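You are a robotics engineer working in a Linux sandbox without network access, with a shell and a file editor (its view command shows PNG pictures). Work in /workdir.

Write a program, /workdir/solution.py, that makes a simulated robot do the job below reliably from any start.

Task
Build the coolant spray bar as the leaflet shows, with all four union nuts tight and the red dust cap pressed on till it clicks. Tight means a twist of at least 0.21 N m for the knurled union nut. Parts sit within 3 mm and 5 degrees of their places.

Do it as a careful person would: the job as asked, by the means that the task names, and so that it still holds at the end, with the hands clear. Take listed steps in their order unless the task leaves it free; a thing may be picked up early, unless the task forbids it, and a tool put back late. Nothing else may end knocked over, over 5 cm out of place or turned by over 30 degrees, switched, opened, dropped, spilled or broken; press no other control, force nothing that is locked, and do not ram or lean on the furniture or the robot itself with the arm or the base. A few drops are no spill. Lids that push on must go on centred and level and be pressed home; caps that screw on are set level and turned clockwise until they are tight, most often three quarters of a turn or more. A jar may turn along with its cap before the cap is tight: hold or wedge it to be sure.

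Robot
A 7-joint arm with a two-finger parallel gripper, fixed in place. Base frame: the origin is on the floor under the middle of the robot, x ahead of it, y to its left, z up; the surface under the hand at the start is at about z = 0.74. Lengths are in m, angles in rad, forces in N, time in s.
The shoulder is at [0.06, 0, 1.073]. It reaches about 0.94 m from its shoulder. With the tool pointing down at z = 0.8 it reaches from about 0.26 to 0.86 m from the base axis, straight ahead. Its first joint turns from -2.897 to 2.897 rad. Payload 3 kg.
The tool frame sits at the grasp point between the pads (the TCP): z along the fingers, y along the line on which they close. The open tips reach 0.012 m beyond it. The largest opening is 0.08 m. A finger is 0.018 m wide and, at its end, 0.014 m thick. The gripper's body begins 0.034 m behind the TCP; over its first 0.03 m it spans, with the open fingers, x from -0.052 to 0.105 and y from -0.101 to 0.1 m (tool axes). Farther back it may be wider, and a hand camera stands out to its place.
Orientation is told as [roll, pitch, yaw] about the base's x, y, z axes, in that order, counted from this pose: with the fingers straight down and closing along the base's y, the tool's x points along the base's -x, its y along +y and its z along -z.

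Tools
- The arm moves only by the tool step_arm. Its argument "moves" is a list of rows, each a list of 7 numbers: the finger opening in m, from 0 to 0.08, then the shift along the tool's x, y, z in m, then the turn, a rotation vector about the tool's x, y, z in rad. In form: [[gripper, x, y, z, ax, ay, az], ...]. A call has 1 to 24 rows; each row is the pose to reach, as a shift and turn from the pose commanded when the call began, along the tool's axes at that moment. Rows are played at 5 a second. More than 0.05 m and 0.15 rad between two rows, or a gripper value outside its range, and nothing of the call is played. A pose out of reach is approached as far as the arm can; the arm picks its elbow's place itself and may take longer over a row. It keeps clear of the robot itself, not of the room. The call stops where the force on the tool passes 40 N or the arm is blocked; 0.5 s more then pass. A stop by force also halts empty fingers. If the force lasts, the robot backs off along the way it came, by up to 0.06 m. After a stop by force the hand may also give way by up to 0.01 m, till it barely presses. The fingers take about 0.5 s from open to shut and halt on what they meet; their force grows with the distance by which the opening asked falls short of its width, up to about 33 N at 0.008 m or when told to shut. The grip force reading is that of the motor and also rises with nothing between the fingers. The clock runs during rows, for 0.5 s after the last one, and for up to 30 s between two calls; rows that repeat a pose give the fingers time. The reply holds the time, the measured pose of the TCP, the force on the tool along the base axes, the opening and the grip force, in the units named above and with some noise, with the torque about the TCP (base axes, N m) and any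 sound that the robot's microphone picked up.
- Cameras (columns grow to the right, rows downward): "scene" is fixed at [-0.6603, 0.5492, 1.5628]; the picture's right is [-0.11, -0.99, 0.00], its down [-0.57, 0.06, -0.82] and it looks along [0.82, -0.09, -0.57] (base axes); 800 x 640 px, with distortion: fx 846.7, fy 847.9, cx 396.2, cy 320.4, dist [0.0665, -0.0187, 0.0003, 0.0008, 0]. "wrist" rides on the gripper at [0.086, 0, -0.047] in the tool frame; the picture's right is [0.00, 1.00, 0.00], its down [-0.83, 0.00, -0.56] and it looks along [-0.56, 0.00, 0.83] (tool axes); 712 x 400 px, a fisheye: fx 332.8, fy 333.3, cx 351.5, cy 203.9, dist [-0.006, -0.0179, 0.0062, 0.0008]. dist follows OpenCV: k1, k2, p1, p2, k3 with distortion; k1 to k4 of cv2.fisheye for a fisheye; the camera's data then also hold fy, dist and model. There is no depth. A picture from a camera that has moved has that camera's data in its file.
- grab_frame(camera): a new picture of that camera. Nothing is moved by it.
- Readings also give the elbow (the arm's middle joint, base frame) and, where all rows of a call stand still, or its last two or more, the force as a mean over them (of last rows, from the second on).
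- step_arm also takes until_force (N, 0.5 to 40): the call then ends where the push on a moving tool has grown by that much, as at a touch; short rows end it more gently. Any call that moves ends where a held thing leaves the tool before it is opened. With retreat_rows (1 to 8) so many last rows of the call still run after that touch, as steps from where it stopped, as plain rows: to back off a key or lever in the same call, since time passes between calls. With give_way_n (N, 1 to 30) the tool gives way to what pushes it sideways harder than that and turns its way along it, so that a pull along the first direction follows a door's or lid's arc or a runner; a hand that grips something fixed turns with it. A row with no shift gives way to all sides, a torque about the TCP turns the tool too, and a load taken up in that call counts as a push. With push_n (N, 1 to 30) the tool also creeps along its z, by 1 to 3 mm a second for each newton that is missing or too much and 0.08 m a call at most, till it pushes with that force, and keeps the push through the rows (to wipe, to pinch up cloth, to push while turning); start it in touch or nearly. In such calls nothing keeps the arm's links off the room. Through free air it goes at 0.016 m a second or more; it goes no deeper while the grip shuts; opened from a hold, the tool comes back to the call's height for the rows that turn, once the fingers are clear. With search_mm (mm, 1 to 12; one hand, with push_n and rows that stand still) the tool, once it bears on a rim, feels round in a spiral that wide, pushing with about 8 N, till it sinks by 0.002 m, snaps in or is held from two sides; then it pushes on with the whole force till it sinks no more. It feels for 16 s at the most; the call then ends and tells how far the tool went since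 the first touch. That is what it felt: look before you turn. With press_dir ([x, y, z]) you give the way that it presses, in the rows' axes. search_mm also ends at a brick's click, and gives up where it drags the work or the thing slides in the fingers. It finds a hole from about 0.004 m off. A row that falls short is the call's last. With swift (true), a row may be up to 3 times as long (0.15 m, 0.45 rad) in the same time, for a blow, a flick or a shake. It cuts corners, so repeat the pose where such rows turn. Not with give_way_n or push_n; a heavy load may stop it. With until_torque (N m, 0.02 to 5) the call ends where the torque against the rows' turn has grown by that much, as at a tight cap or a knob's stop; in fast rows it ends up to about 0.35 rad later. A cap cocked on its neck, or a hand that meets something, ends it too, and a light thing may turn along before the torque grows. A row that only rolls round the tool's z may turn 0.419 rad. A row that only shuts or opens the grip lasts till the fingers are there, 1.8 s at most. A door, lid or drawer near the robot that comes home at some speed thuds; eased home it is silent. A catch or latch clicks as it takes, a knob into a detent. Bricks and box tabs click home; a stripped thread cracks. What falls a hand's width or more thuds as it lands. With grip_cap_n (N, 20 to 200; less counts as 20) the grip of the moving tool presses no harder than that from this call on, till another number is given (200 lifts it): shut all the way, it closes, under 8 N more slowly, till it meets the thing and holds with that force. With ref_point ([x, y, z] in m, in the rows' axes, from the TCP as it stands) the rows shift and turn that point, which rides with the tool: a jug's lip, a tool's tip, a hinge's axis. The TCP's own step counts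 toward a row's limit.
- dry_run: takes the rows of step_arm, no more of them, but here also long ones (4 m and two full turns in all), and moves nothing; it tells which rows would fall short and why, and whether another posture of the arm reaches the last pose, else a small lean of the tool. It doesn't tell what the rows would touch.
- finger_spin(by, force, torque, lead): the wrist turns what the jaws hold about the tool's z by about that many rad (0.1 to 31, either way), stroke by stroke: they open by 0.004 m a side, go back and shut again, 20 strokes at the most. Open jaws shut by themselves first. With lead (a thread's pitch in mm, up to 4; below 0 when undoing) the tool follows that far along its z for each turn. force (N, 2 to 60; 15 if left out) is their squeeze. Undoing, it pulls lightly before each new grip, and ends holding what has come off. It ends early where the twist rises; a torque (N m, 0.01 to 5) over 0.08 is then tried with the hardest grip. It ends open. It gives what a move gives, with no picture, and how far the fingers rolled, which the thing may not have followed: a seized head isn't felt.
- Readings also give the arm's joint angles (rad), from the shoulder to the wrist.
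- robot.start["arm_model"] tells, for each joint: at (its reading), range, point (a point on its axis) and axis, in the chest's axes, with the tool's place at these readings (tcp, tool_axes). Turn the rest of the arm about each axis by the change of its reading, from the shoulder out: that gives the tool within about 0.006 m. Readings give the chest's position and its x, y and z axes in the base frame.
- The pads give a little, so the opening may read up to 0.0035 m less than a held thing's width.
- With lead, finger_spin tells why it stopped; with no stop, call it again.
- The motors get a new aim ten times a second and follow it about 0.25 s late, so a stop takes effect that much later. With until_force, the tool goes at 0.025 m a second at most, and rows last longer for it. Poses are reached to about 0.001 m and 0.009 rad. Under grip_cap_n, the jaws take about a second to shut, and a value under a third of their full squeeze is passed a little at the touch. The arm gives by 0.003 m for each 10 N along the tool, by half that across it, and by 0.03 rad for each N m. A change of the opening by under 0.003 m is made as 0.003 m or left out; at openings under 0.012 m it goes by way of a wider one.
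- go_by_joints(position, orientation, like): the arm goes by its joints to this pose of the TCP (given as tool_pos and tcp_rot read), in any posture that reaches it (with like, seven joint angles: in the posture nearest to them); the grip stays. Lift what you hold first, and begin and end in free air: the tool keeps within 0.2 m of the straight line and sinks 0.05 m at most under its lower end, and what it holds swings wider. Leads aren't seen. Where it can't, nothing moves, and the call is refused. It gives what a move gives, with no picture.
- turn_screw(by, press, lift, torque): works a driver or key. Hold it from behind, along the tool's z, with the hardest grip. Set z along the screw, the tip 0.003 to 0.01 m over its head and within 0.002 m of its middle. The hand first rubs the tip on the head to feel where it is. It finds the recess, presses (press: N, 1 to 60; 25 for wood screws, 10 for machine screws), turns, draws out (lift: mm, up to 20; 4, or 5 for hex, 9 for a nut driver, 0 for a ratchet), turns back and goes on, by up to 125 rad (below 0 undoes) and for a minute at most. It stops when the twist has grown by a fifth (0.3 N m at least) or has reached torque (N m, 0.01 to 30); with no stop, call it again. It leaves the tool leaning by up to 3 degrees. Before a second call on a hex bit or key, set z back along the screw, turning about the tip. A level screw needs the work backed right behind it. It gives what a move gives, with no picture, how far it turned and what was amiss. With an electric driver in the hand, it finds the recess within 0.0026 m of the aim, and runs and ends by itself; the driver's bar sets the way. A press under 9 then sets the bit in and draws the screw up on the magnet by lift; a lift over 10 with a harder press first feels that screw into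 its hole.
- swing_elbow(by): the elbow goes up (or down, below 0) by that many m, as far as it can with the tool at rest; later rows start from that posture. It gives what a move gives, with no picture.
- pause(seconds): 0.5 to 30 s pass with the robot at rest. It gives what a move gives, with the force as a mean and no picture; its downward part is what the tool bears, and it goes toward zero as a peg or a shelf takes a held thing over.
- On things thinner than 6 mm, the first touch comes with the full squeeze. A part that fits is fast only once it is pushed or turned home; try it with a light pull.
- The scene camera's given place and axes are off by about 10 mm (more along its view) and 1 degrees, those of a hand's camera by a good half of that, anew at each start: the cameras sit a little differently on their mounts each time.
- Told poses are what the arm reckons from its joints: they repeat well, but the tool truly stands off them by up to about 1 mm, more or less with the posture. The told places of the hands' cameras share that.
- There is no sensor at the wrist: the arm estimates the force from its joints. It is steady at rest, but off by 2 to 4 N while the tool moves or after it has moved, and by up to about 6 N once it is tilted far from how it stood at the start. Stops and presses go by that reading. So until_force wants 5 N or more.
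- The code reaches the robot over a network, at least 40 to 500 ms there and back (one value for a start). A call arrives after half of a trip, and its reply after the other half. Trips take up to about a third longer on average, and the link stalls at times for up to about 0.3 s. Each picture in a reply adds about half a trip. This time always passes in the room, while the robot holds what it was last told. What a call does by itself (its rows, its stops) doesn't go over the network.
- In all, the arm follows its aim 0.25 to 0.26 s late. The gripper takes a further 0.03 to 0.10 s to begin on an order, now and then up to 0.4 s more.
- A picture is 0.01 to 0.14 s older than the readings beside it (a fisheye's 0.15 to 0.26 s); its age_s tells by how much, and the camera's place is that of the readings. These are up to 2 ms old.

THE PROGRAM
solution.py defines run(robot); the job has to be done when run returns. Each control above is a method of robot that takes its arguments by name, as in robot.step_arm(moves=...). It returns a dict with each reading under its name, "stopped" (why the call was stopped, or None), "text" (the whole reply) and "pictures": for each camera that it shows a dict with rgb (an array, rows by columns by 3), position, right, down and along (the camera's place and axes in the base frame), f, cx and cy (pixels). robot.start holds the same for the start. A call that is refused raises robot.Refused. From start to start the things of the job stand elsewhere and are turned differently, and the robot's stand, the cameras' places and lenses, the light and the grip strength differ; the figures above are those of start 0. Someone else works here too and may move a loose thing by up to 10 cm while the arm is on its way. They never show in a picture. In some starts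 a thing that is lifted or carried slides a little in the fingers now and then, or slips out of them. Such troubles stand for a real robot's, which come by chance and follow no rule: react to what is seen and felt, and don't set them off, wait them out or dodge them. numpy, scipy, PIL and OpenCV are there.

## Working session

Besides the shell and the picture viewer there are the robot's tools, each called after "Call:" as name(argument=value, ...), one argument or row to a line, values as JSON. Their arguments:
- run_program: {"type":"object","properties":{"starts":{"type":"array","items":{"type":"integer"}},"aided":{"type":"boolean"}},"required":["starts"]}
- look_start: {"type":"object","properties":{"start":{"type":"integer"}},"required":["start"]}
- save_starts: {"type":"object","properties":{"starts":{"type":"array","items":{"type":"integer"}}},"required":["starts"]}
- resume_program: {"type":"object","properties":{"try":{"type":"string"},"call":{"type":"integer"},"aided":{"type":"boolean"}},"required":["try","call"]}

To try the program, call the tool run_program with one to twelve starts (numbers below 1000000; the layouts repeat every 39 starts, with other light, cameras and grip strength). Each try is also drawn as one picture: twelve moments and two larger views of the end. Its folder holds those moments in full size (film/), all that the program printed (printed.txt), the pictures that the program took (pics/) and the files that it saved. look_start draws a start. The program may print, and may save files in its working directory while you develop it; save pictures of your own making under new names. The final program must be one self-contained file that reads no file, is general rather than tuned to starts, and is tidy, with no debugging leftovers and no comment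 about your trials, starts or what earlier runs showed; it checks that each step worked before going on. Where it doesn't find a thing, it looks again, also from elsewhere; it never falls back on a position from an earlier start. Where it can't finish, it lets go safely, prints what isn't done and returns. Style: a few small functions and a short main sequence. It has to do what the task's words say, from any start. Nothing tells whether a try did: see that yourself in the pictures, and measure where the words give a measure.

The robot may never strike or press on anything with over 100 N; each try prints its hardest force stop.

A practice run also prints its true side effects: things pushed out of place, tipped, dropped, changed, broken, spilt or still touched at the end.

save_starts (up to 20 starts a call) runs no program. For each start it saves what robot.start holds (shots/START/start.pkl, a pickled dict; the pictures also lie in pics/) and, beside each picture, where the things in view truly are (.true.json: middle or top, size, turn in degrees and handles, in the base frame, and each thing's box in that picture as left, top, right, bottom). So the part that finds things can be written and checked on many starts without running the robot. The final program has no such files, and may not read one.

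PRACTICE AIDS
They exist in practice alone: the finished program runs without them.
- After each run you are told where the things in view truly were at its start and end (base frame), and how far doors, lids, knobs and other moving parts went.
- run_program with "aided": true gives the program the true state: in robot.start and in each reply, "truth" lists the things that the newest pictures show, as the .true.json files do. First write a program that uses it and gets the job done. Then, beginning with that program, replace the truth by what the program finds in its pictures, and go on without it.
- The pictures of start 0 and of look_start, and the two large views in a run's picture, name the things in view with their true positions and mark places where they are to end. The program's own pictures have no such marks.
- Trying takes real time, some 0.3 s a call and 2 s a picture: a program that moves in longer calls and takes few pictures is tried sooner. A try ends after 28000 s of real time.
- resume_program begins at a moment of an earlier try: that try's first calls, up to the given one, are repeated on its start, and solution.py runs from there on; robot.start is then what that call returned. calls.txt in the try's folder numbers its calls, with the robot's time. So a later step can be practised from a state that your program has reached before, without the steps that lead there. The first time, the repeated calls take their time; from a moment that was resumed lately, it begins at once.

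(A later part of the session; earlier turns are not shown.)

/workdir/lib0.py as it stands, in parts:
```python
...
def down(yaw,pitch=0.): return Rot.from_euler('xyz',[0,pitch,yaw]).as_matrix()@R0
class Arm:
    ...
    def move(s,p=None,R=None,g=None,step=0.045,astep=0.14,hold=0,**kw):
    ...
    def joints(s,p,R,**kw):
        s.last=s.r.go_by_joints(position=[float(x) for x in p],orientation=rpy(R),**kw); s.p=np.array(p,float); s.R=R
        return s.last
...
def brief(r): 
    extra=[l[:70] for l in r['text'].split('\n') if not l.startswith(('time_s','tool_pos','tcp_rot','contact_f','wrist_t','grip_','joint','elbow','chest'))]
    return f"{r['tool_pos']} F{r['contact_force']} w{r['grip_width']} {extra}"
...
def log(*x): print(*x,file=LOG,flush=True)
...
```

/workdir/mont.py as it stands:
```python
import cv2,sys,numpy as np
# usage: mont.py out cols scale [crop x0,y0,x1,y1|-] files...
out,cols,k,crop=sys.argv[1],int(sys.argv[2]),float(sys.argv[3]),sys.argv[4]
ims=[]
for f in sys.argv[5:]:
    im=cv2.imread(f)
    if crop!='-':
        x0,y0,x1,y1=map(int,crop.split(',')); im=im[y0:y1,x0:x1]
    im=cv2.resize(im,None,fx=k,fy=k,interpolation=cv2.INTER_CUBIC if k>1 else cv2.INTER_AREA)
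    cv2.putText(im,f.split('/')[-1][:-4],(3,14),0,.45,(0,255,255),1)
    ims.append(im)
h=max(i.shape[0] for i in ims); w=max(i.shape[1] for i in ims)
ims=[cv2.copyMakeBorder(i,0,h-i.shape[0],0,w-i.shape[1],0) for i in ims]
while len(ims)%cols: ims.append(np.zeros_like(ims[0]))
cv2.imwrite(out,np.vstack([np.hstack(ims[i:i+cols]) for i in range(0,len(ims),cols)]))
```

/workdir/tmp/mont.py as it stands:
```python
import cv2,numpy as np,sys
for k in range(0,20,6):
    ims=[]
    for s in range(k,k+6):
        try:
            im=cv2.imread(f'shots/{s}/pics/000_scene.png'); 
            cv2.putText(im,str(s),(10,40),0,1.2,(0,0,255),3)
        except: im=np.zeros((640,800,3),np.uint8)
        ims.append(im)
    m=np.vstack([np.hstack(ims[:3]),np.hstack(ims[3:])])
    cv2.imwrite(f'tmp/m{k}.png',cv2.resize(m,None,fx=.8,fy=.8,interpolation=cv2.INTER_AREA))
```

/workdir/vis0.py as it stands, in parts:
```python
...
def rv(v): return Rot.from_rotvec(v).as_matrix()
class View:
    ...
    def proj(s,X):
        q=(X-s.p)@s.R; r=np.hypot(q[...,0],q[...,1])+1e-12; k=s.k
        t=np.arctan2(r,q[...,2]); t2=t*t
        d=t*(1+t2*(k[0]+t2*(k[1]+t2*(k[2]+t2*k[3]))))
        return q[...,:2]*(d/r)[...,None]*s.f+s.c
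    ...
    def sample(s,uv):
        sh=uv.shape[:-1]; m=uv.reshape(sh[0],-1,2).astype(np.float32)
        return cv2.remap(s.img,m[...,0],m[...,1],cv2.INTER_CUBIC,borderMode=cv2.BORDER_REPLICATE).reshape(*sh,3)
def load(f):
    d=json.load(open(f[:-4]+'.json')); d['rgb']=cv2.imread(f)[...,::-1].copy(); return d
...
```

```bash
cd /workdir
cat lib0.py > solution.py; cat >> solution.py <<'E'
def run(robot):
    a=Arm(robot)
    p=np.array([.47,.22,.86]); b=np.arctan2(p[1],p[0]-.06)
    for yaw,tilts in((b+1.3+np.pi,(-15,-25,-35,-45,-55)),(b+1.3,(40,48,55,62,70,78))):
      for t in tilts:
        R=down(yaw if yaw<b+3 else yaw-2*np.pi+.5,np.radians(t))
        p=np.array([.47,.22,.86]) if t<0 else np.array([.55,.24,.86])
        if t in(-15,40): a.move([a.p[0],a.p[1],.95]); a.move([p[0],p[1],.95],down(b))
        a.move(p,R,g=.03)
        r=a.move([p[0],p[1],.745],until_force=6,step=.004); 
        if not r['stopped']: r=a.move([p[0],p[1],.745],until_force=6,step=.004)
        log(t,'h',round(r['tool_pos'][2]-.74,4),'tip',round(.012*np.cos(np.radians(t))+.009*abs(np.sin(np.radians(t))),4),brief(r),[l for l in r['text'].split('\n') if 'angles' in l])
        robot.grab_frame(camera='scene')
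        a.move(p)
E
```

```text
(no output)
```

Call:
run_program(
  starts=[27],
)

```text
start 27: the program ran to its end; ended at 98 s after 54 calls; force stops 2, the hardest at 40 N; side effects: none; picture: runs/009_start27/film.png
truly, at the start (base frame, m): spray bar body middle [0.479, 0.362, 0.766], turned -169.0 degrees; white check valve middle [0.347, 0.419, 0.751], turned -58.0 degrees; steel hose tail middle [0.218, 0.486, 0.761], turned -177.0 degrees; blue strainer middle [0.417, 0.5, 0.751], turned -155.0 degrees; brass spray jet middle [0.24, 0.427, 0.752], turned -75.0 degrees; blue strainer middle [0.194, 0.605, 0.756], turned 88.0 degrees; brass spray jet middle [0.378, 0.534, 0.767], turned -84.0 degrees; blue strainer middle [0.28, 0.52, 0.756], turned -10.0 degrees; brass spray jet middle [0.298, 0.375, 0.752], turned 43.0 degrees; knurled union nut middle [0.597, 0.108, 0.769], turned 23.0 degrees; knurled union nut middle [0.717, 0.148, 0.769], turned 152.0 degrees; knurled union nut middle [0.719, 0.323, 0.751], turned -95.0 degrees; knurled union nut middle [0.689, 0.012, 0.769], turned 16.0 degrees; red dust cap middle [0.787, 0.076, 0.767], turned 165.0 degrees; black parts board middle [0.687, 0.117, 0.749], turned -42.0 degrees
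truly, at the end (base frame, m): spray bar body middle [0.479, 0.362, 0.766], turned -169.0 degrees; white check valve middle [0.347, 0.419, 0.751], turned -58.0 degrees; steel hose tail middle [0.218, 0.486, 0.761], turned -177.0 degrees; blue strainer middle [0.417, 0.5, 0.751], turned -155.0 degrees; brass spray jet middle [0.24, 0.427, 0.752], turned -75.0 degrees; blue strainer middle [0.194, 0.605, 0.756], turned 88.0 degrees; brass spray jet middle [0.378, 0.534, 0.767], turned -84.0 degrees; blue strainer middle [0.28, 0.52, 0.756], turned -10.0 degrees; brass spray jet middle [0.298, 0.375, 0.752], turned 43.0 degrees; knurled union nut middle [0.597, 0.108, 0.769], turned 23.0 degrees; knurled union nut middle [0.717, 0.148, 0.769], turned 152.0 degrees; knurled union nut middle [0.719, 0.323, 0.751], turned -95.0 degrees; knurled union nut middle [0.689, 0.012, 0.769], turned 16.0 degrees; red dust cap middle [0.787, 0.076, 0.767], turned 165.0 degrees; black parts board middle [0.687, 0.117, 0.749], turned -42.0 degrees; spray bar leaflet middle [0.782, 0.543, 0.873], turned -58.0 degrees
```

```bash
cd /workdir; R=$(ls -d runs/* | tail -1); cat $R/log.txt; python3 mont.py tmp/c.png 4 1.5 330,100,650,400 $(ls $R/pics/*scene.png | sed -n '2,12p')
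```

```text
-15 h 0.0144 tip 0.0139 [0.4702, 0.2195, 0.7544] F[-0.5, -2.2, 1.7] w0.0304 ['stops so far: 1, the hardest at 40 N', 'stopped in row 4: the force on the tool passed its limit at 40 N (the '] ['joint angles: [0.681, 0.475, -0.202, 2.436, -0.745, 0.239, 2.073]']
-25 h 0.015 tip 0.0147 [0.4702, 0.2207, 0.755] F[-2.9, -3.4, 4.2] w0.0299 ['stops so far: 1, the hardest at 40 N', 'stopped in row 4: the force on the tool changed by as much as was aske'] ['joint angles: [1.395, 0.651, -0.724, 2.48, -0.131, 0.171, 1.751]']
-35 h 0.0221 tip 0.015 [0.4698, 0.2199, 0.7621] F[-0.8, -3.6, -0.3] w0.0304 ['stops so far: 1, the hardest at 40 N', 'stopped in row 3: the force on the tool changed by as much as was aske'] ['joint angles: [1.674, 0.817, -0.887, 2.48, 0.047, 0.209, 1.731]']
-45 h 0.0409 tip 0.0148 [0.4696, 0.2192, 0.7809] F[-0.7, -2.0, 0.4] w0.0304 ['stops so far: 1, the hardest at 40 N', 'stopped in row 22: the force on the tool changed by as much as was ask'] ['joint angles: [1.906, 0.998, -1.009, 2.471, 0.201, 0.312, 1.71]']
-55 h 0.0604 tip 0.0143 [0.4702, 0.2208, 0.8004] F[-0.7, -3.5, -0.3] w0.0304 ['stops so far: 1, the hardest at 40 N', 'stopped in row 17: the force on the tool changed by as much as was ask'] ['joint angles: [2.059, 1.169, -1.079, 2.449, 0.239, 0.435, 1.745]']
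40 h 0.0154 tip 0.015 [0.5506, 0.2401, 0.7554] F[0.5, -1.7, -0.7] w0.0304 ['stops so far: 1, the hardest at 40 N', 'stopped in row 4: the force on the tool changed by as much as was aske'] ['joint angles: [1.272, 0.867, -0.667, 1.983, -0.164, 0.778, -0.942]']
48 h 0.0151 tip 0.0147 [0.5505, 0.2389, 0.7551] F[-1.2, -1.2, 0.0] w0.0304 ['stops so far: 1, the hardest at 40 N', 'stopped in row 4: the force on the tool changed by as much as was aske'] ['joint angles: [1.306, 0.932, -0.679, 1.916, -0.23, 0.894, -0.881]']
55 h 0.0171 tip 0.0143 [0.5497, 0.2408, 0.7571] F[-0.7, -3.8, -1.4] w0.0304 ['stops so far: 1, the hardest at 40 N', 'stopped in row 4: the force on the tool changed by as much as was aske'] ['joint angles: [1.333, 0.99, -0.688, 1.855, -0.283, 1.002, -0.831]']
62 h 0.0317 tip 0.0136 [0.5488, 0.2395, 0.7717] F[2.1, -1.7, -3.1] w0.0304 ['stops so far: 2, the hardest at 40 N', 'stopped in row 24: the force on the tool passed its limit at 40 N (the'] ['joint angles: [1.367, 1.023, -0.707, 1.813, -0.328, 1.114, -0.806]']
70 h 0.0492 tip 0.0126 [0.5506, 0.2399, 0.7892] F[0.3, -2.8, 0.2] w0.0304 ['stops so far: 2, the hardest at 40 N', 'stopped in row 20: the force on the tool changed by as much as was ask'] ['joint angles: [1.393, 1.068, -0.724, 1.756, -0.377, 1.239, -0.796]']
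78 h 0.0677 tip 0.0113 [0.5499, 0.2405, 0.8077] F[-0.1, -3.1, -2.4] w0.0304 ['stops so far: 2, the hardest at 40 N', 'stopped in row 15: the force on the tool changed by as much as was ask'] ['joint angles: [1.414, 1.11, -0.735, 1.705, -0.436, 1.365, -0.784]']
```

View /workdir/tmp/c.png

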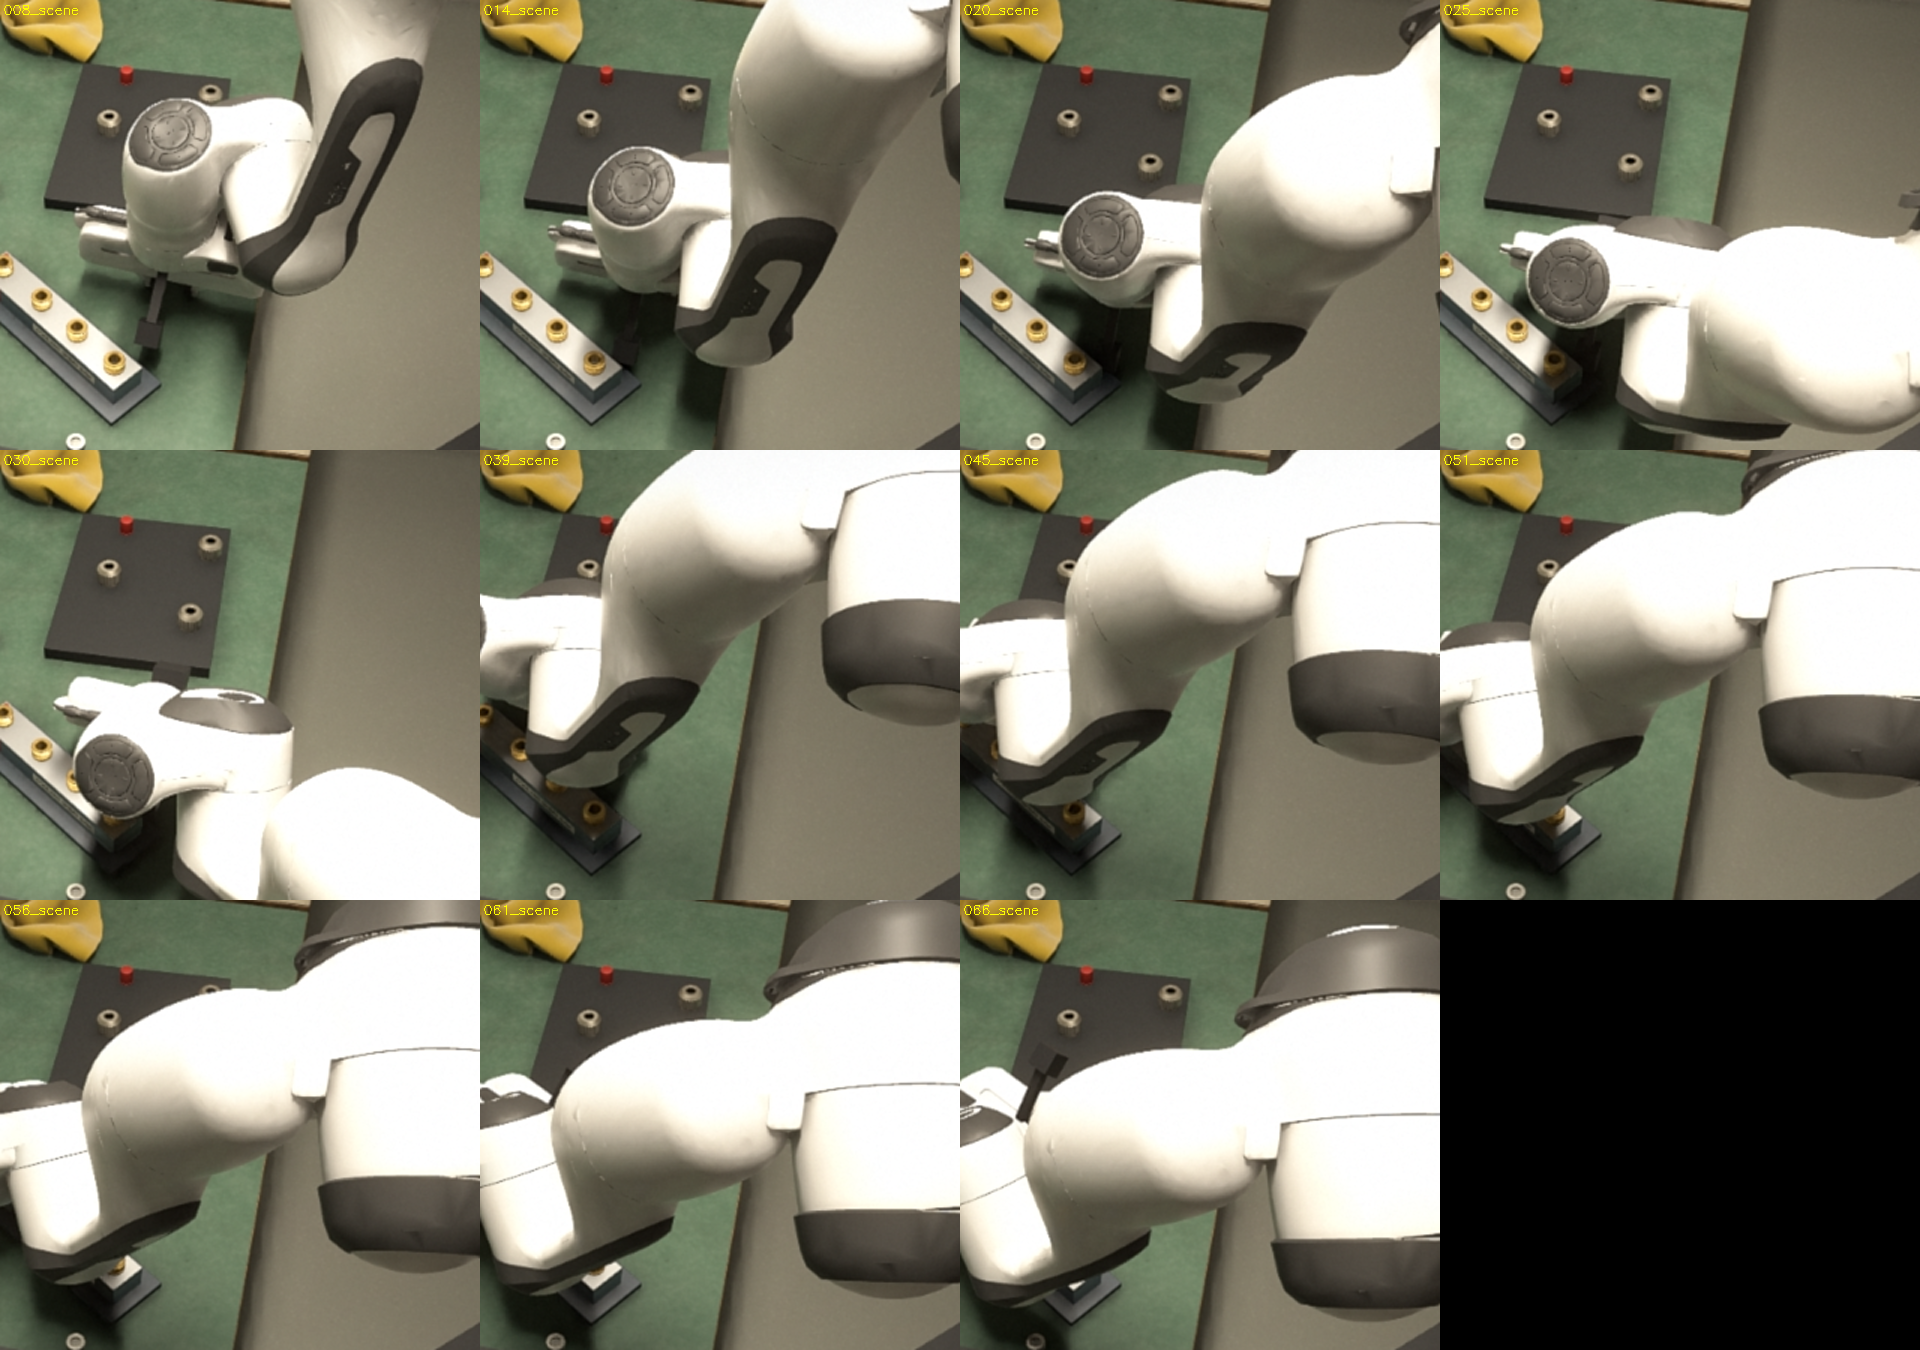

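```bash
cd /workdir
cat > kin0.py <<'E'
class Kin:
    def __init__(s,start):
        m=start['arm_model']; s.at=np.array(m['at']); s.lo,s.hi=np.array(m['range']).T
        chest=np.array([float(x) for x in start['text'].split('chest position: [')[1].split(']')[0].split(',')])
        s.pt=np.array(m['point'])+chest; s.ax=np.array(m['axis']); s.ax/=np.linalg.norm(s.ax,axis=1,keepdims=True)
        s.tcp=np.array(m['tcp'])+chest; s.R=np.array(m['tool_axes']).T
    def fk(s,q):
        n=len(q); R=np.tile(np.eye(3),(n,1,1)); t=np.zeros((n,3)); P=[];A=[]
        for i in range(7):
            P.append(R@s.pt[i]+t); A.append(R@s.ax[i])
            R=R@Rot.from_rotvec(s.ax[i]*(q[:,i]-s.at[i])[:,None]).as_matrix(); t=P[-1]-R@s.pt[i]
        return R@s.tcp+t,R@s.R,np.stack(P,1),np.stack(A,1)
    def ik(s,p,R,yaw):
        n=len(p); b=np.arctan2(p[:,1],p[:,0]-s.pt[0,0])
        ref=np.tile([0,.6,0,1.7,0,.8,0],(n,1)); ref[:,0]=b; ref[:,6]=np.clip(b-yaw,s.lo[6],s.hi[6]); q=ref.copy()
        W=np.array([1,.1,1,.1,.15,.15,.05])
        for it in range(60):
            x,S,P,A=s.fk(q)
            e=np.c_[p-x,.3*Rot.from_matrix(R@S.transpose(0,2,1)).as_rotvec()]
            J=np.concatenate([np.cross(A,x[:,None]-P),.3*A],2).transpose(0,2,1)
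            z=(ref-q)*W*(.3 if it<45 else 0)
            dq=z+(J.transpose(0,2,1)@np.linalg.solve(J@J.transpose(0,2,1)+3e-4*np.eye(6),e[...,None]-J@z[...,None]))[...,0]
            q=np.clip(q+dq/np.maximum(1,abs(dq).max(1,keepdims=True)/.4),s.lo+.1,s.hi-.1)
        return q,np.linalg.norm(e,axis=1)
E
cat lib0.py kin0.py > solution.py; cat >> solution.py <<'E'
def qof(r): return np.array([float(x) for x in r['text'].split('joint angles: [')[1].split(']')[0].split(',')])
def run(robot):
    a=Arm(robot); K=Kin(robot.start); log(robot.start.keys())
    for r,b,dy,t in [(.55,.45,1.3,48),(.55,.45,-1.5,-45),(.55,.45,0,45),(.55,.45,0,-50),(.5,.45,np.pi,50),(.7,.2,1.5,45),(.7,.2,-1.5,45),(.85,.2,0,-25),(.87,.2,0,-35),(.80,.2,0,0),(.75,.2,np.pi,45)]:
        p=np.array([.06+r*np.cos(b),r*np.sin(b),.90]); R=down(b+dy,np.radians(t))
        q,e=K.ik(p[None],R[None],np.array([b+dy])); log('case',r,dy,t,q[0],e*1000)
        t0=a.last['time_s']
        try: a.joints(p,R,like=q[0].tolist())
        except robot.Refused as x: log('refused',x); continue
        log('  joints',qof(a.last),round(a.last['time_s']-t0,1),(a.last['tool_pos']-p)*1000,'fk',(K.fk(qof(a.last)[None])[0][0]-a.last['tool_pos'])*1000)
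        a.move(p-[0,0,.07],step=.02); q,e=K.ik(a.p[None],R[None],np.array([b+dy])); log('  down  ',qof(a.last),'mine',q[0],(a.last['tool_pos']-a.p)*1000,a.last['stopped'])
        a.move(p,step=.02,hold=15); log('  up    ',qof(a.last))
    log(a.last.keys())
E
```

```text
(no output)
```

Call:
run_program(
  starts=[27],
)

```text
start 27: the program ran to its end; ended at 105 s after 33 calls; force stops 0; side effects: none; picture: runs/010_start27/film.png
truly, at the start (base frame, m): spray bar body middle [0.479, 0.362, 0.766], turned -169.0 degrees; white check valve middle [0.347, 0.419, 0.751], turned -58.0 degrees; steel hose tail middle [0.218, 0.486, 0.761], turned -177.0 degrees; blue strainer middle [0.417, 0.5, 0.751], turned -155.0 degrees; brass spray jet middle [0.24, 0.427, 0.752], turned -75.0 degrees; blue strainer middle [0.194, 0.605, 0.756], turned 88.0 degrees; brass spray jet middle [0.378, 0.534, 0.767], turned -84.0 degrees; blue strainer middle [0.28, 0.52, 0.756], turned -10.0 degrees; brass spray jet middle [0.298, 0.375, 0.752], turned 43.0 degrees; knurled union nut middle [0.597, 0.108, 0.769], turned 23.0 degrees; knurled union nut middle [0.717, 0.148, 0.769], turned 152.0 degrees; knurled union nut middle [0.719, 0.323, 0.751], turned -95.0 degrees; knurled union nut middle [0.689, 0.012, 0.769], turned 16.0 degrees; red dust cap middle [0.787, 0.076, 0.767], turned 165.0 degrees; black parts board middle [0.687, 0.117, 0.749], turned -42.0 degrees
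truly, at the end (base frame, m): spray bar body middle [0.479, 0.362, 0.766], turned -169.0 degrees; white check valve middle [0.347, 0.419, 0.751], turned -58.0 degrees; steel hose tail middle [0.218, 0.486, 0.761], turned -177.0 degrees; blue strainer middle [0.417, 0.5, 0.751], turned -155.0 degrees; brass spray jet middle [0.24, 0.427, 0.752], turned -75.0 degrees; blue strainer middle [0.194, 0.605, 0.756], turned 88.0 degrees; brass spray jet middle [0.378, 0.534, 0.767], turned -84.0 degrees; blue strainer middle [0.28, 0.52, 0.756], turned -10.0 degrees; brass spray jet middle [0.298, 0.375, 0.752], turned 43.0 degrees; knurled union nut middle [0.597, 0.108, 0.769], turned 23.0 degrees; knurled union nut middle [0.717, 0.148, 0.769], turned 152.0 degrees; knurled union nut middle [0.719, 0.323, 0.751], turned -95.0 degrees; knurled union nut middle [0.689, 0.012, 0.769], turned 16.0 degrees; red dust cap middle [0.787, 0.076, 0.767], turned 165.0 degrees; black parts board middle [0.687, 0.117, 0.749], turned -42.0 degrees; duster middle [0.993, 0.097, 0.757], its own corners [[1.088, 0.093, 0.741], [1.059, 0.172, 0.749], [0.897, 0.065, 0.741], [1.015, -0.012, 0.741]], 27% lying open
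```

```bash
cd /workdir; R=$(ls -d runs/* | tail -1); cat $R/log.txt
```

```text
dict_keys(['stopped', 'text', 'time_s', 'tool_pos', 'tcp_rot', 'contact_force', 'wrist_torque', 'grip_width', 'grip_force', 'joint angles', 'elbow', 'chest position', 'chest axes', 'pictures', 'arm_model'])
case 0.55 1.3 48 [ 0.61  0.48  0.07  1.92 -0.77  1.33 -0.65] [0.]
  joints [ 0.59  0.48  0.09  1.91 -0.78  1.34 -0.65] 2.7 [-0.05  0.67 -0.4 ] fk [-0.25 -0.22  0.12]
  down   [ 0.59  0.62  0.08  1.89 -0.81  1.26 -0.57] mine [ 0.61  0.62  0.06  1.89 -0.8   1.25 -0.57] [ 0.15  0.17 -0.  ] None
  up     [ 0.59  0.48  0.09  1.91 -0.78  1.34 -0.65]
case 0.55 -1.5 -45 [ 1.11  0.39 -0.48  2.13 -0.77  0.94  1.98] [86.66]
  joints [ 1.63  0.63 -1.03  2.18 -0.36  0.77  2.  ] 4.3 [-0.25  0.07 -0.5 ] fk [-0.09 -0.58 -0.05]
  down   [ 1.65  0.91 -1.02  2.16 -0.04  0.63  1.85] mine [ 1.42  0.7  -0.81  2.14 -0.46  0.69  1.98] [-0.35 -0.13 -0.2 ] None
  up     [ 1.79  0.84 -1.19  2.19 -0.02  0.72  1.76]
case 0.55 0 45 [ 0.45  0.72  0.    1.45 -0.    1.76  0.  ] [0.]
  joints [ 0.45  0.72  0.01  1.45 -0.    1.75  0.  ] 3.2 [ 0.35 -0.13 -0.1 ] fk [-0.05 -0.53 -0.11]
  down   [ 0.44  0.83  0.01  1.45 -0.01  1.64  0.01] mine [ 0.45  0.83  0.    1.45 -0.    1.65  0.  ] [-0.05 -0.23 -0.  ] None
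  up     [ 0.44  0.72  0.01  1.46 -0.01  1.75  0.01]
case 0.55 0 -50 [ 0.45  0.37 -0.    2.62  0.   -0.48 -0.  ] [93.81]
  joints [ 1.88  0.85 -1.28  2.4   2.48  0.55 -1.77] 4.3 [-0.15 -0.33 -0.4 ] fk [-0.13 -0.18  0.02]
  down   [ 1.78  1.01 -1.13  2.36  2.67  0.64 -1.82] mine [ 0.45  0.58 -0.    2.57  0.   -0.48 -0.  ] [ 0.55 -0.13 -0.3 ] None
  up     [ 1.88  0.85 -1.29  2.4   2.48  0.56 -1.76]
case 0.5 3.141592653589793 50 [ 0.45  0.29 -0.    2.79  0.   -0.48 -3.14] [127.27]
  joints [-1.25  1.23  1.4   2.61 -2.5   0.81 -1.71] 8.7 [-0.12 -0.08  0.2 ] fk [-0.48  0.5  -0.02]
  down   [-1.16  1.31  1.21  2.55 -2.71  0.82 -1.63] mine [ 0.45  0.52 -0.    2.75  0.   -0.48 -3.14] [-0.62  0.22 -0.  ] None
  up     [-1.25  1.23  1.4   2.61 -2.5   0.81 -1.71]
case 0.7 1.5 45 [ 0.37  0.8   0.01  1.38 -0.8   1.31 -0.96] [0.]
  joints [ 0.38  0.8   0.    1.38 -0.79  1.31 -0.97] 4.0 [0.35 0.13 0.2 ] fk [-0.4  -0.86 -0.55]
  down   [ 0.38  0.92 -0.01  1.35 -0.81  1.24 -0.91] mine [ 0.38  0.92 -0.    1.35 -0.81  1.24 -0.9 ] [0.05 0.03 0.9 ] None
  up     [ 0.38  0.8   0.    1.38 -0.79  1.31 -0.97]
case 0.7 -1.5 45 [ 0.03  0.8  -0.01  1.38  0.8   1.31  0.96] [0.]
  joints [0.01 0.8  0.01 1.38 0.78 1.31 0.97] 3.3 [ 0.15 -0.57  0.1 ] fk [-0.66 -0.26 -0.89]
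  down   [0.01 0.92 0.02 1.35 0.79 1.24 0.91] mine [0.02 0.92 0.   1.35 0.81 1.24 0.9 ] [ 0.15  0.13 -0.  ] None
  up     [ 0.03  0.8  -0.01  1.38  0.8   1.31  0.96]
case 0.85 0 -25 [ 0.2   1.   -0.    1.11 -0.    0.6   0.  ] [0.]
  joints [ 0.21  1.   -0.01  1.1   0.01  0.61 -0.01] 2.1 [-0.26  0.13  0.  ] fk [-0.27  1.1   0.24]
  down   [ 0.21  1.13 -0.01  1.05  0.01  0.53 -0.01] mine [ 0.2   1.13 -0.    1.05 -0.    0.52  0.  ] [ 0.04  0.23 -0.  ] None
  up     [ 0.21  1.   -0.01  1.11  0.01  0.6  -0.01]
case 0.87 0 -35 [ 0.2   1.04 -0.    1.12 -0.    0.37  0.  ] [0.]
  joints [ 0.2   1.04 -0.01  1.12  0.01  0.37 -0.01] 1.1 [ 0.54  0.06 -0.4 ] fk [-0.22 -0.75 -0.09]
  down   [ 0.2   1.19 -0.01  1.04  0.01  0.31 -0.01] mine [ 0.2   1.18 -0.    1.04 -0.    0.31  0.  ] [0.34 0.16 0.3 ] None
  up     [ 0.2   1.03 -0.01  1.12  0.01  0.37 -0.01]
case 0.8 0 0 [ 0.2   1.12  0.    0.73 -0.    1.29  0.  ] [0.]
  joints [ 0.2   1.12 -0.01  0.74  0.01  1.28 -0.  ] 2.0 [-0.05  0.16  0.  ] fk [-0.58 -0.02 -0.52]
  down   [ 0.2   1.21 -0.    0.75  0.01  1.18 -0.  ] mine [ 0.2   1.22  0.    0.73 -0.    1.19  0.  ] [-0.45 -0.04  0.7 ] None
  up     [ 0.2   1.12 -0.    0.74  0.01  1.28 -0.  ]
case 0.75 3.141592653589793 45 [ 0.2   0.69 -0.    1.88  0.   -0.22 -3.14] [0.]
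  joints [ 0.2   0.69 -0.02  1.88 -0.12 -0.22 -3.02] 5.0 [-0.25 -0.1  -0.7 ] fk [-0.41  0.11 -0.05]
  down   [ 0.23  0.86 -0.07  1.81 -0.13 -0.32 -2.99] mine [ 0.2   0.86 -0.    1.81  0.   -0.31 -3.14] [-0.15  0.5  -0.3 ] None
  up     [ 0.22  0.69 -0.05  1.88 -0.18 -0.22 -2.96]
dict_keys(['stopped', 'text', 'time_s', 'tool_pos', 'tcp_rot', 'contact_force', 'mean force', 'wrist_torque', 'grip_width', 'grip_force', 'joint angles', 'elbow', "joints allow a turn about the tool's z of", 'chest position', 'chest axes', 'pictures'])
```

```bash
cd /workdir
python3 - <<'E'
import cv2,numpy as np
ims=[]
for s in range(3,39,2):
    im=cv2.imread(f'shots/{s}/pics/000_wrist.png'); cv2.putText(im,str(s),(10,30),0,1,(0,0,255),2); ims.append(im)
m=np.vstack([np.hstack(ims[i:i+3]) for i in range(0,18,3)])
cv2.imwrite('tmp/c.png',cv2.resize(m,None,fx=.8,fy=.8,interpolation=cv2.INTER_AREA))
E
```

```text
(no output)
```

View /workdir/tmp/c.png

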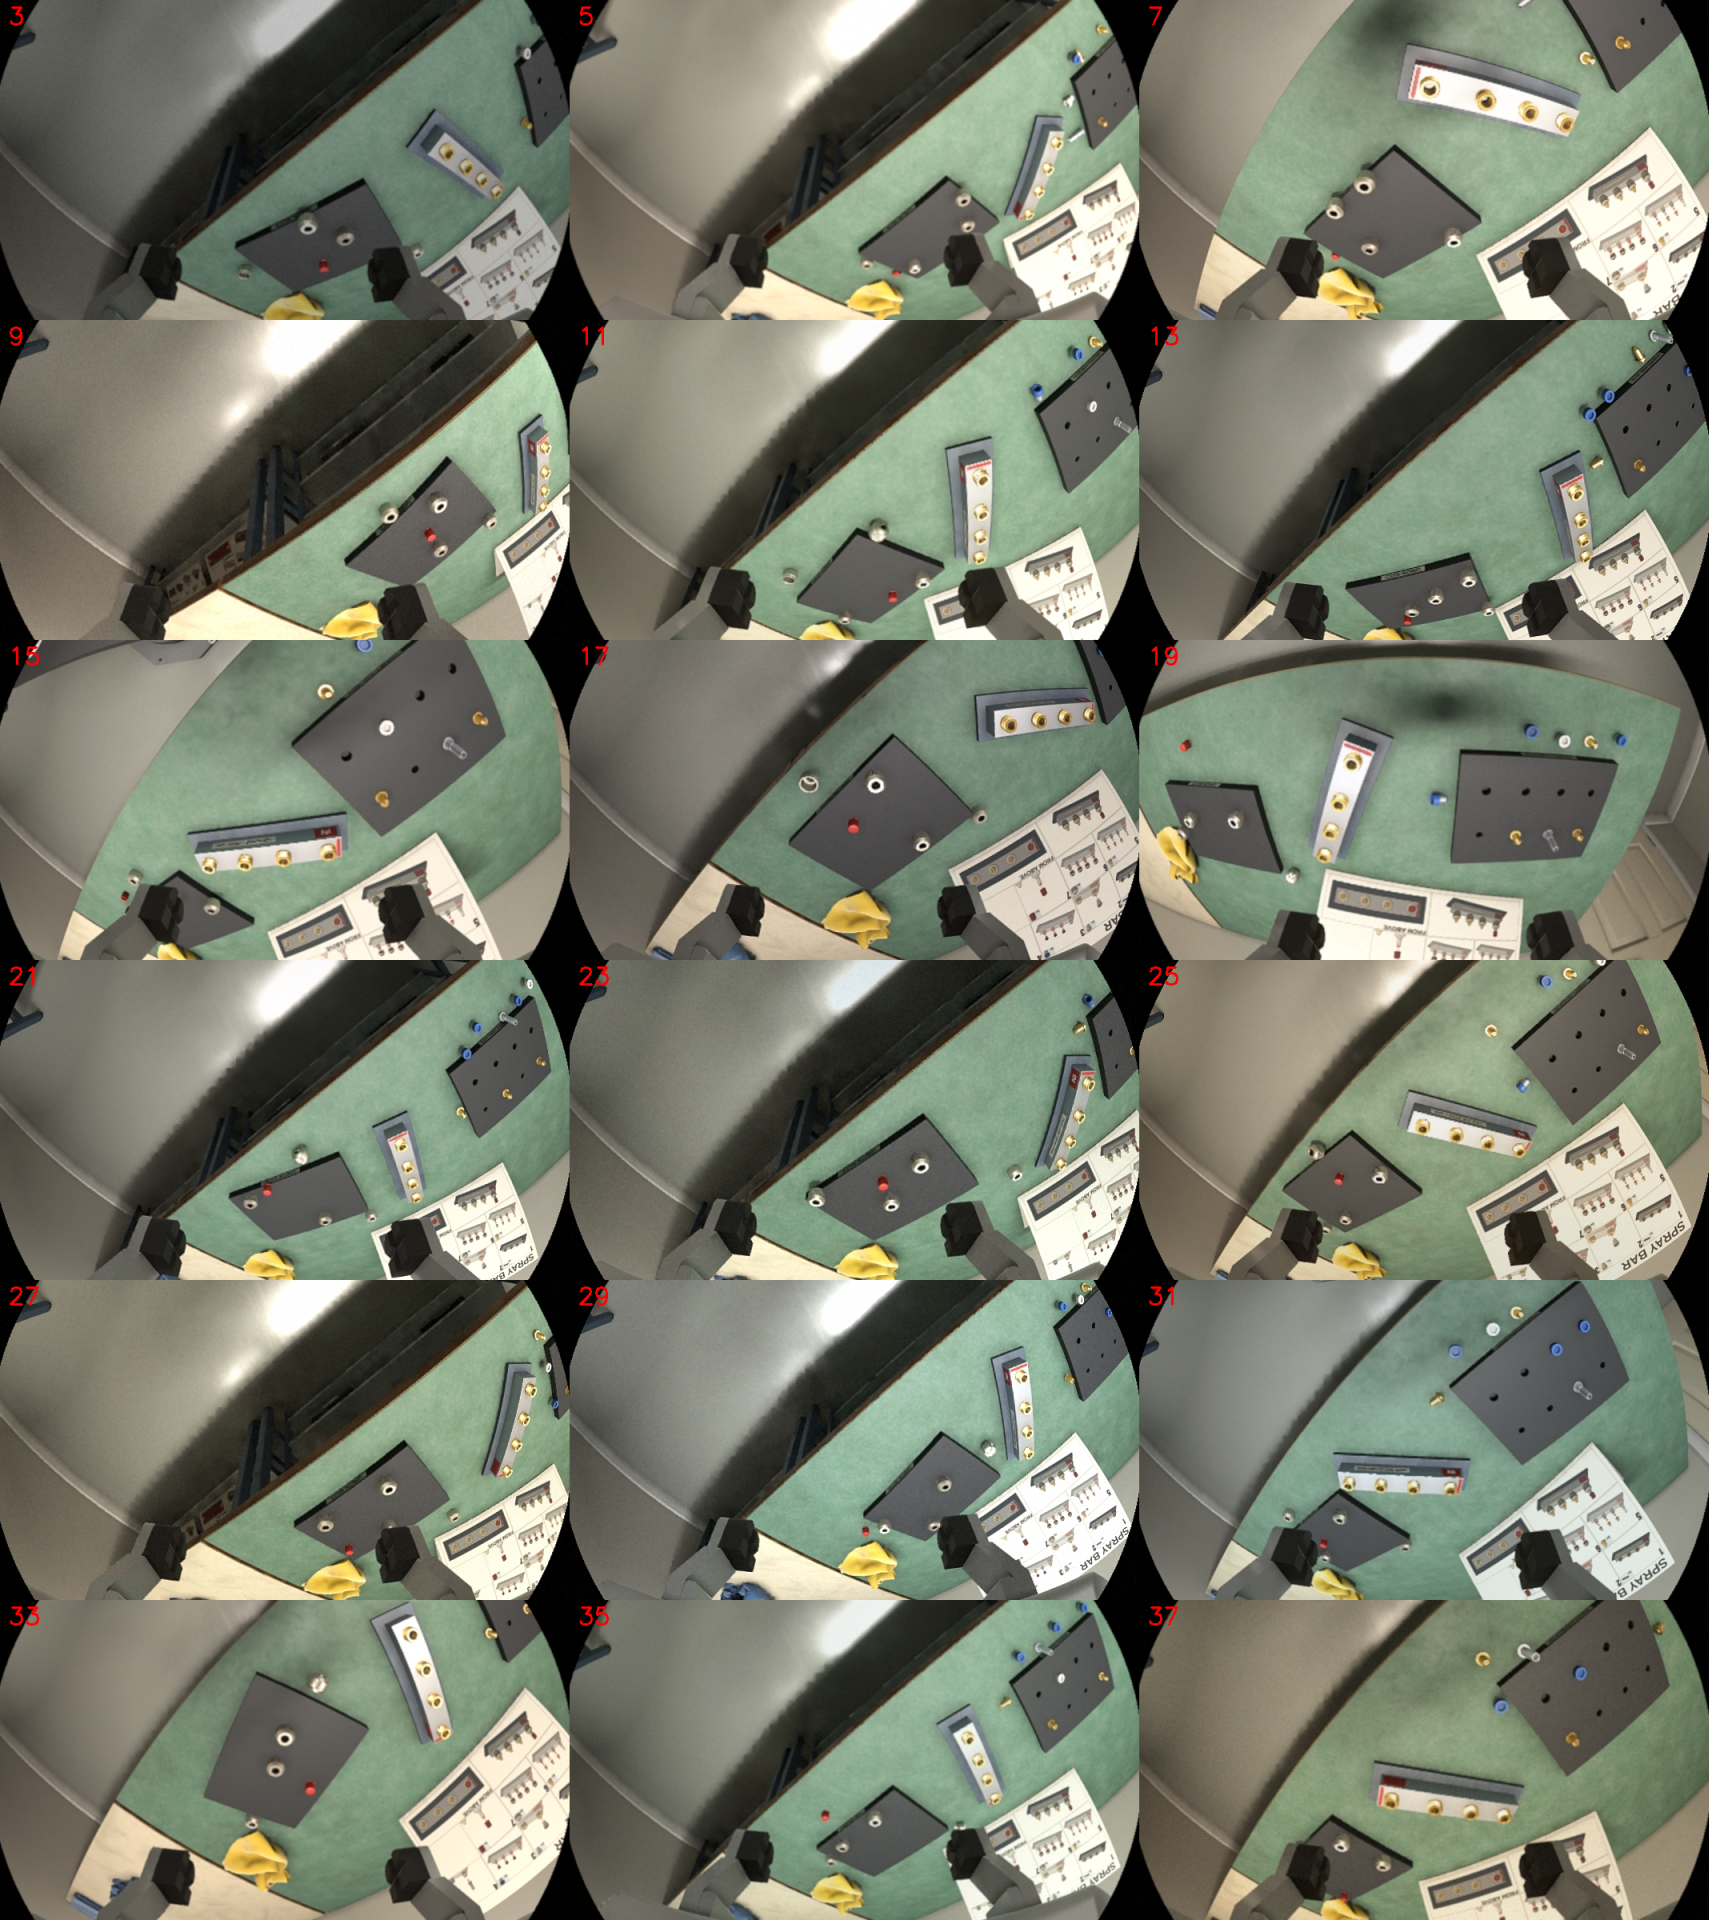

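```bash
cd /workdir; cat > tmp/col.py <<'E'
import sys; sys.path.insert(0,'.')
from vis0 import *
np.set_printoptions(precision=2,suppress=True,linewidth=200)
rows=[]
for s in range(39):
    v=View(load(f'shots/{s}/pics/000_wrist.png')); T=json.load(open(f'shots/{s}/pics/000_wrist.true.json'))['things']
    I=np.log(cv2.GaussianBlur(v.img,(0,0),1)+6); ch=np.dstack([I[...,0]-I[...,1],I[...,2]-I[...,1]])
    gr=-(ch[...,0]+ch[...,1])/2
    m=gr>.15; g=np.median(ch[m],0); sd=np.percentile(abs(ch[m]-g),90,axis=0)
    out=f"{s} green {g} sd {sd} L {np.median(v.img[m],0)}"
    for t in T:
        if t['name']=='black parts board':
            a,b=np.meshgrid(np.linspace(-.1,.1,9),np.linspace(-.07,.07,9)); X=np.stack([a,b,0*a+.009],-1)@rv([0,0,np.radians(t['yaw'])]).T+t['centre']
            c=np.median(v.sample(v.proj(X)).reshape(-1,3),0); l=np.log(c+6); out+=f" board {np.array([l[0]-l[1],l[2]-l[1]])-g} {c[1]:.0f}"
    for t in T:
        if 'leaflet' in t['name']: out+=f" leaf {t['centre']} {t['yaw']}"
    print(out)
E
python3 tmp/col.py
```

```text
0 green [-0.19 -0.15] sd [0.04 0.03] L [114. 139. 117.] board [0.19 0.15] 75
1 green [-0.16 -0.2 ] sd [0.04 0.03] L [120. 143. 115.]
2 green [-0.15 -0.18] sd [0.03 0.03] L [140. 163. 134.] board [0.2  0.15] 89
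3 green [-0.2  -0.14] sd [0.03 0.02] L [100. 124. 107.] board [0.2  0.15] 62
4 green [-0.16 -0.2 ] sd [0.04 0.03] L [136. 160. 129.] board [0.2  0.14] 96
5 green [-0.15 -0.18] sd [0.03 0.03] L [155. 182. 149.]
6 green [-0.19 -0.17] sd [0.04 0.03] L [110. 135. 112.] board [0.19 0.16] 72 board [0.19 0.15] 77
7 green [-0.15 -0.19] sd [0.03 0.03] L [142. 165. 135.] board [0.19 0.15] 91 board [0.19 0.14] 87
8 green [-0.14 -0.21] sd [0.04 0.03] L [121. 140. 112.]
9 green [-0.15 -0.19] sd [0.03 0.03] L [152. 177. 145.]
10 green [-0.19 -0.17] sd [0.03 0.03] L [138. 168. 140.] board [0.18 0.14] 87
11 green [-0.17 -0.19] sd [0.03 0.02] L [149. 179. 147.]
12 green [-0.16 -0.19] sd [0.03 0.02] L [136. 160. 132.] board [0.2  0.15] 92
13 green [-0.18 -0.17] sd [0.03 0.03] L [130. 157. 131.]
14 green [-0.14 -0.2 ] sd [0.03 0.03] L [128. 148. 119.]
15 green [-0.17 -0.18] sd [0.03 0.03] L [129. 155. 128.] board [0.2  0.14] 90
16 green [-0.19 -0.19] sd [0.04 0.03] L [125. 154. 125.]
17 green [-0.18 -0.16] sd [0.03 0.02] L [109. 133. 111.] board [0.21 0.16] 76
18 green [-0.18 -0.18] sd [0.03 0.03] L [118. 142. 118.]
19 green [-0.17 -0.17] sd [0.04 0.02] L [122. 147. 121.] board [0.19 0.15] 85
20 green [-0.19 -0.17] sd [0.03 0.03] L [137. 168. 141.] board [0.19 0.14] 100
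21 green [-0.19 -0.17] sd [0.04 0.03] L [131. 161. 134.]
22 green [-0.21 -0.13] sd [0.03 0.02] L [137. 171. 148.]
23 green [-0.2  -0.17] sd [0.04 0.03] L [130. 160. 133.] board [0.19 0.14] 87
24 green [-0.17 -0.2 ] sd [0.03 0.03] L [147. 175. 142.]
25 green [-0.13 -0.23] sd [0.04 0.04] L [133. 152. 119.] board [0.18 0.14] 86
26 green [-0.16 -0.19] sd [0.03 0.03] L [105. 124. 101.]
27 green [-0.17 -0.21] sd [0.04 0.03] L [141. 168. 134.] board [0.19 0.15] 87
28 green [-0.17 -0.18] sd [0.03 0.03] L [142. 170. 140.]
29 green [-0.21 -0.14] sd [0.04 0.03] L [142. 178. 152.]
30 green [-0.19 -0.14] sd [0.03 0.03] L [146. 178. 153.] board [0.2  0.14] 104 leaf [0.655, 0.63, 0.873] -37.0
31 green [-0.22 -0.13] sd [0.04 0.03] L [116. 147. 127.] board [0.19 0.16] 87
32 green [-0.14 -0.22] sd [0.04 0.02] L [115. 134. 105.] board [0.2  0.16] 80
33 green [-0.17 -0.2 ] sd [0.04 0.03] L [121. 145. 116.] board [0.21 0.16] 84
34 green [-0.16 -0.18] sd [0.04 0.03] L [141. 168. 137.] board [0.19 0.15] 90
35 green [-0.21 -0.17] sd [0.04 0.03] L [133. 165. 138.]
36 green [-0.16 -0.19] sd [0.03 0.02] L [124. 146. 119.] board [0.19 0.15] 81
37 green [-0.13 -0.25] sd [0.04 0.03] L [122. 139. 107.] board [0.18 0.14] 76
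38 green [-0.19 -0.16] sd [0.03 0.03] L [125. 151. 128.] board [0.19 0.15] 87 leaf [0.644, 0.605, 0.873] -52.0
```

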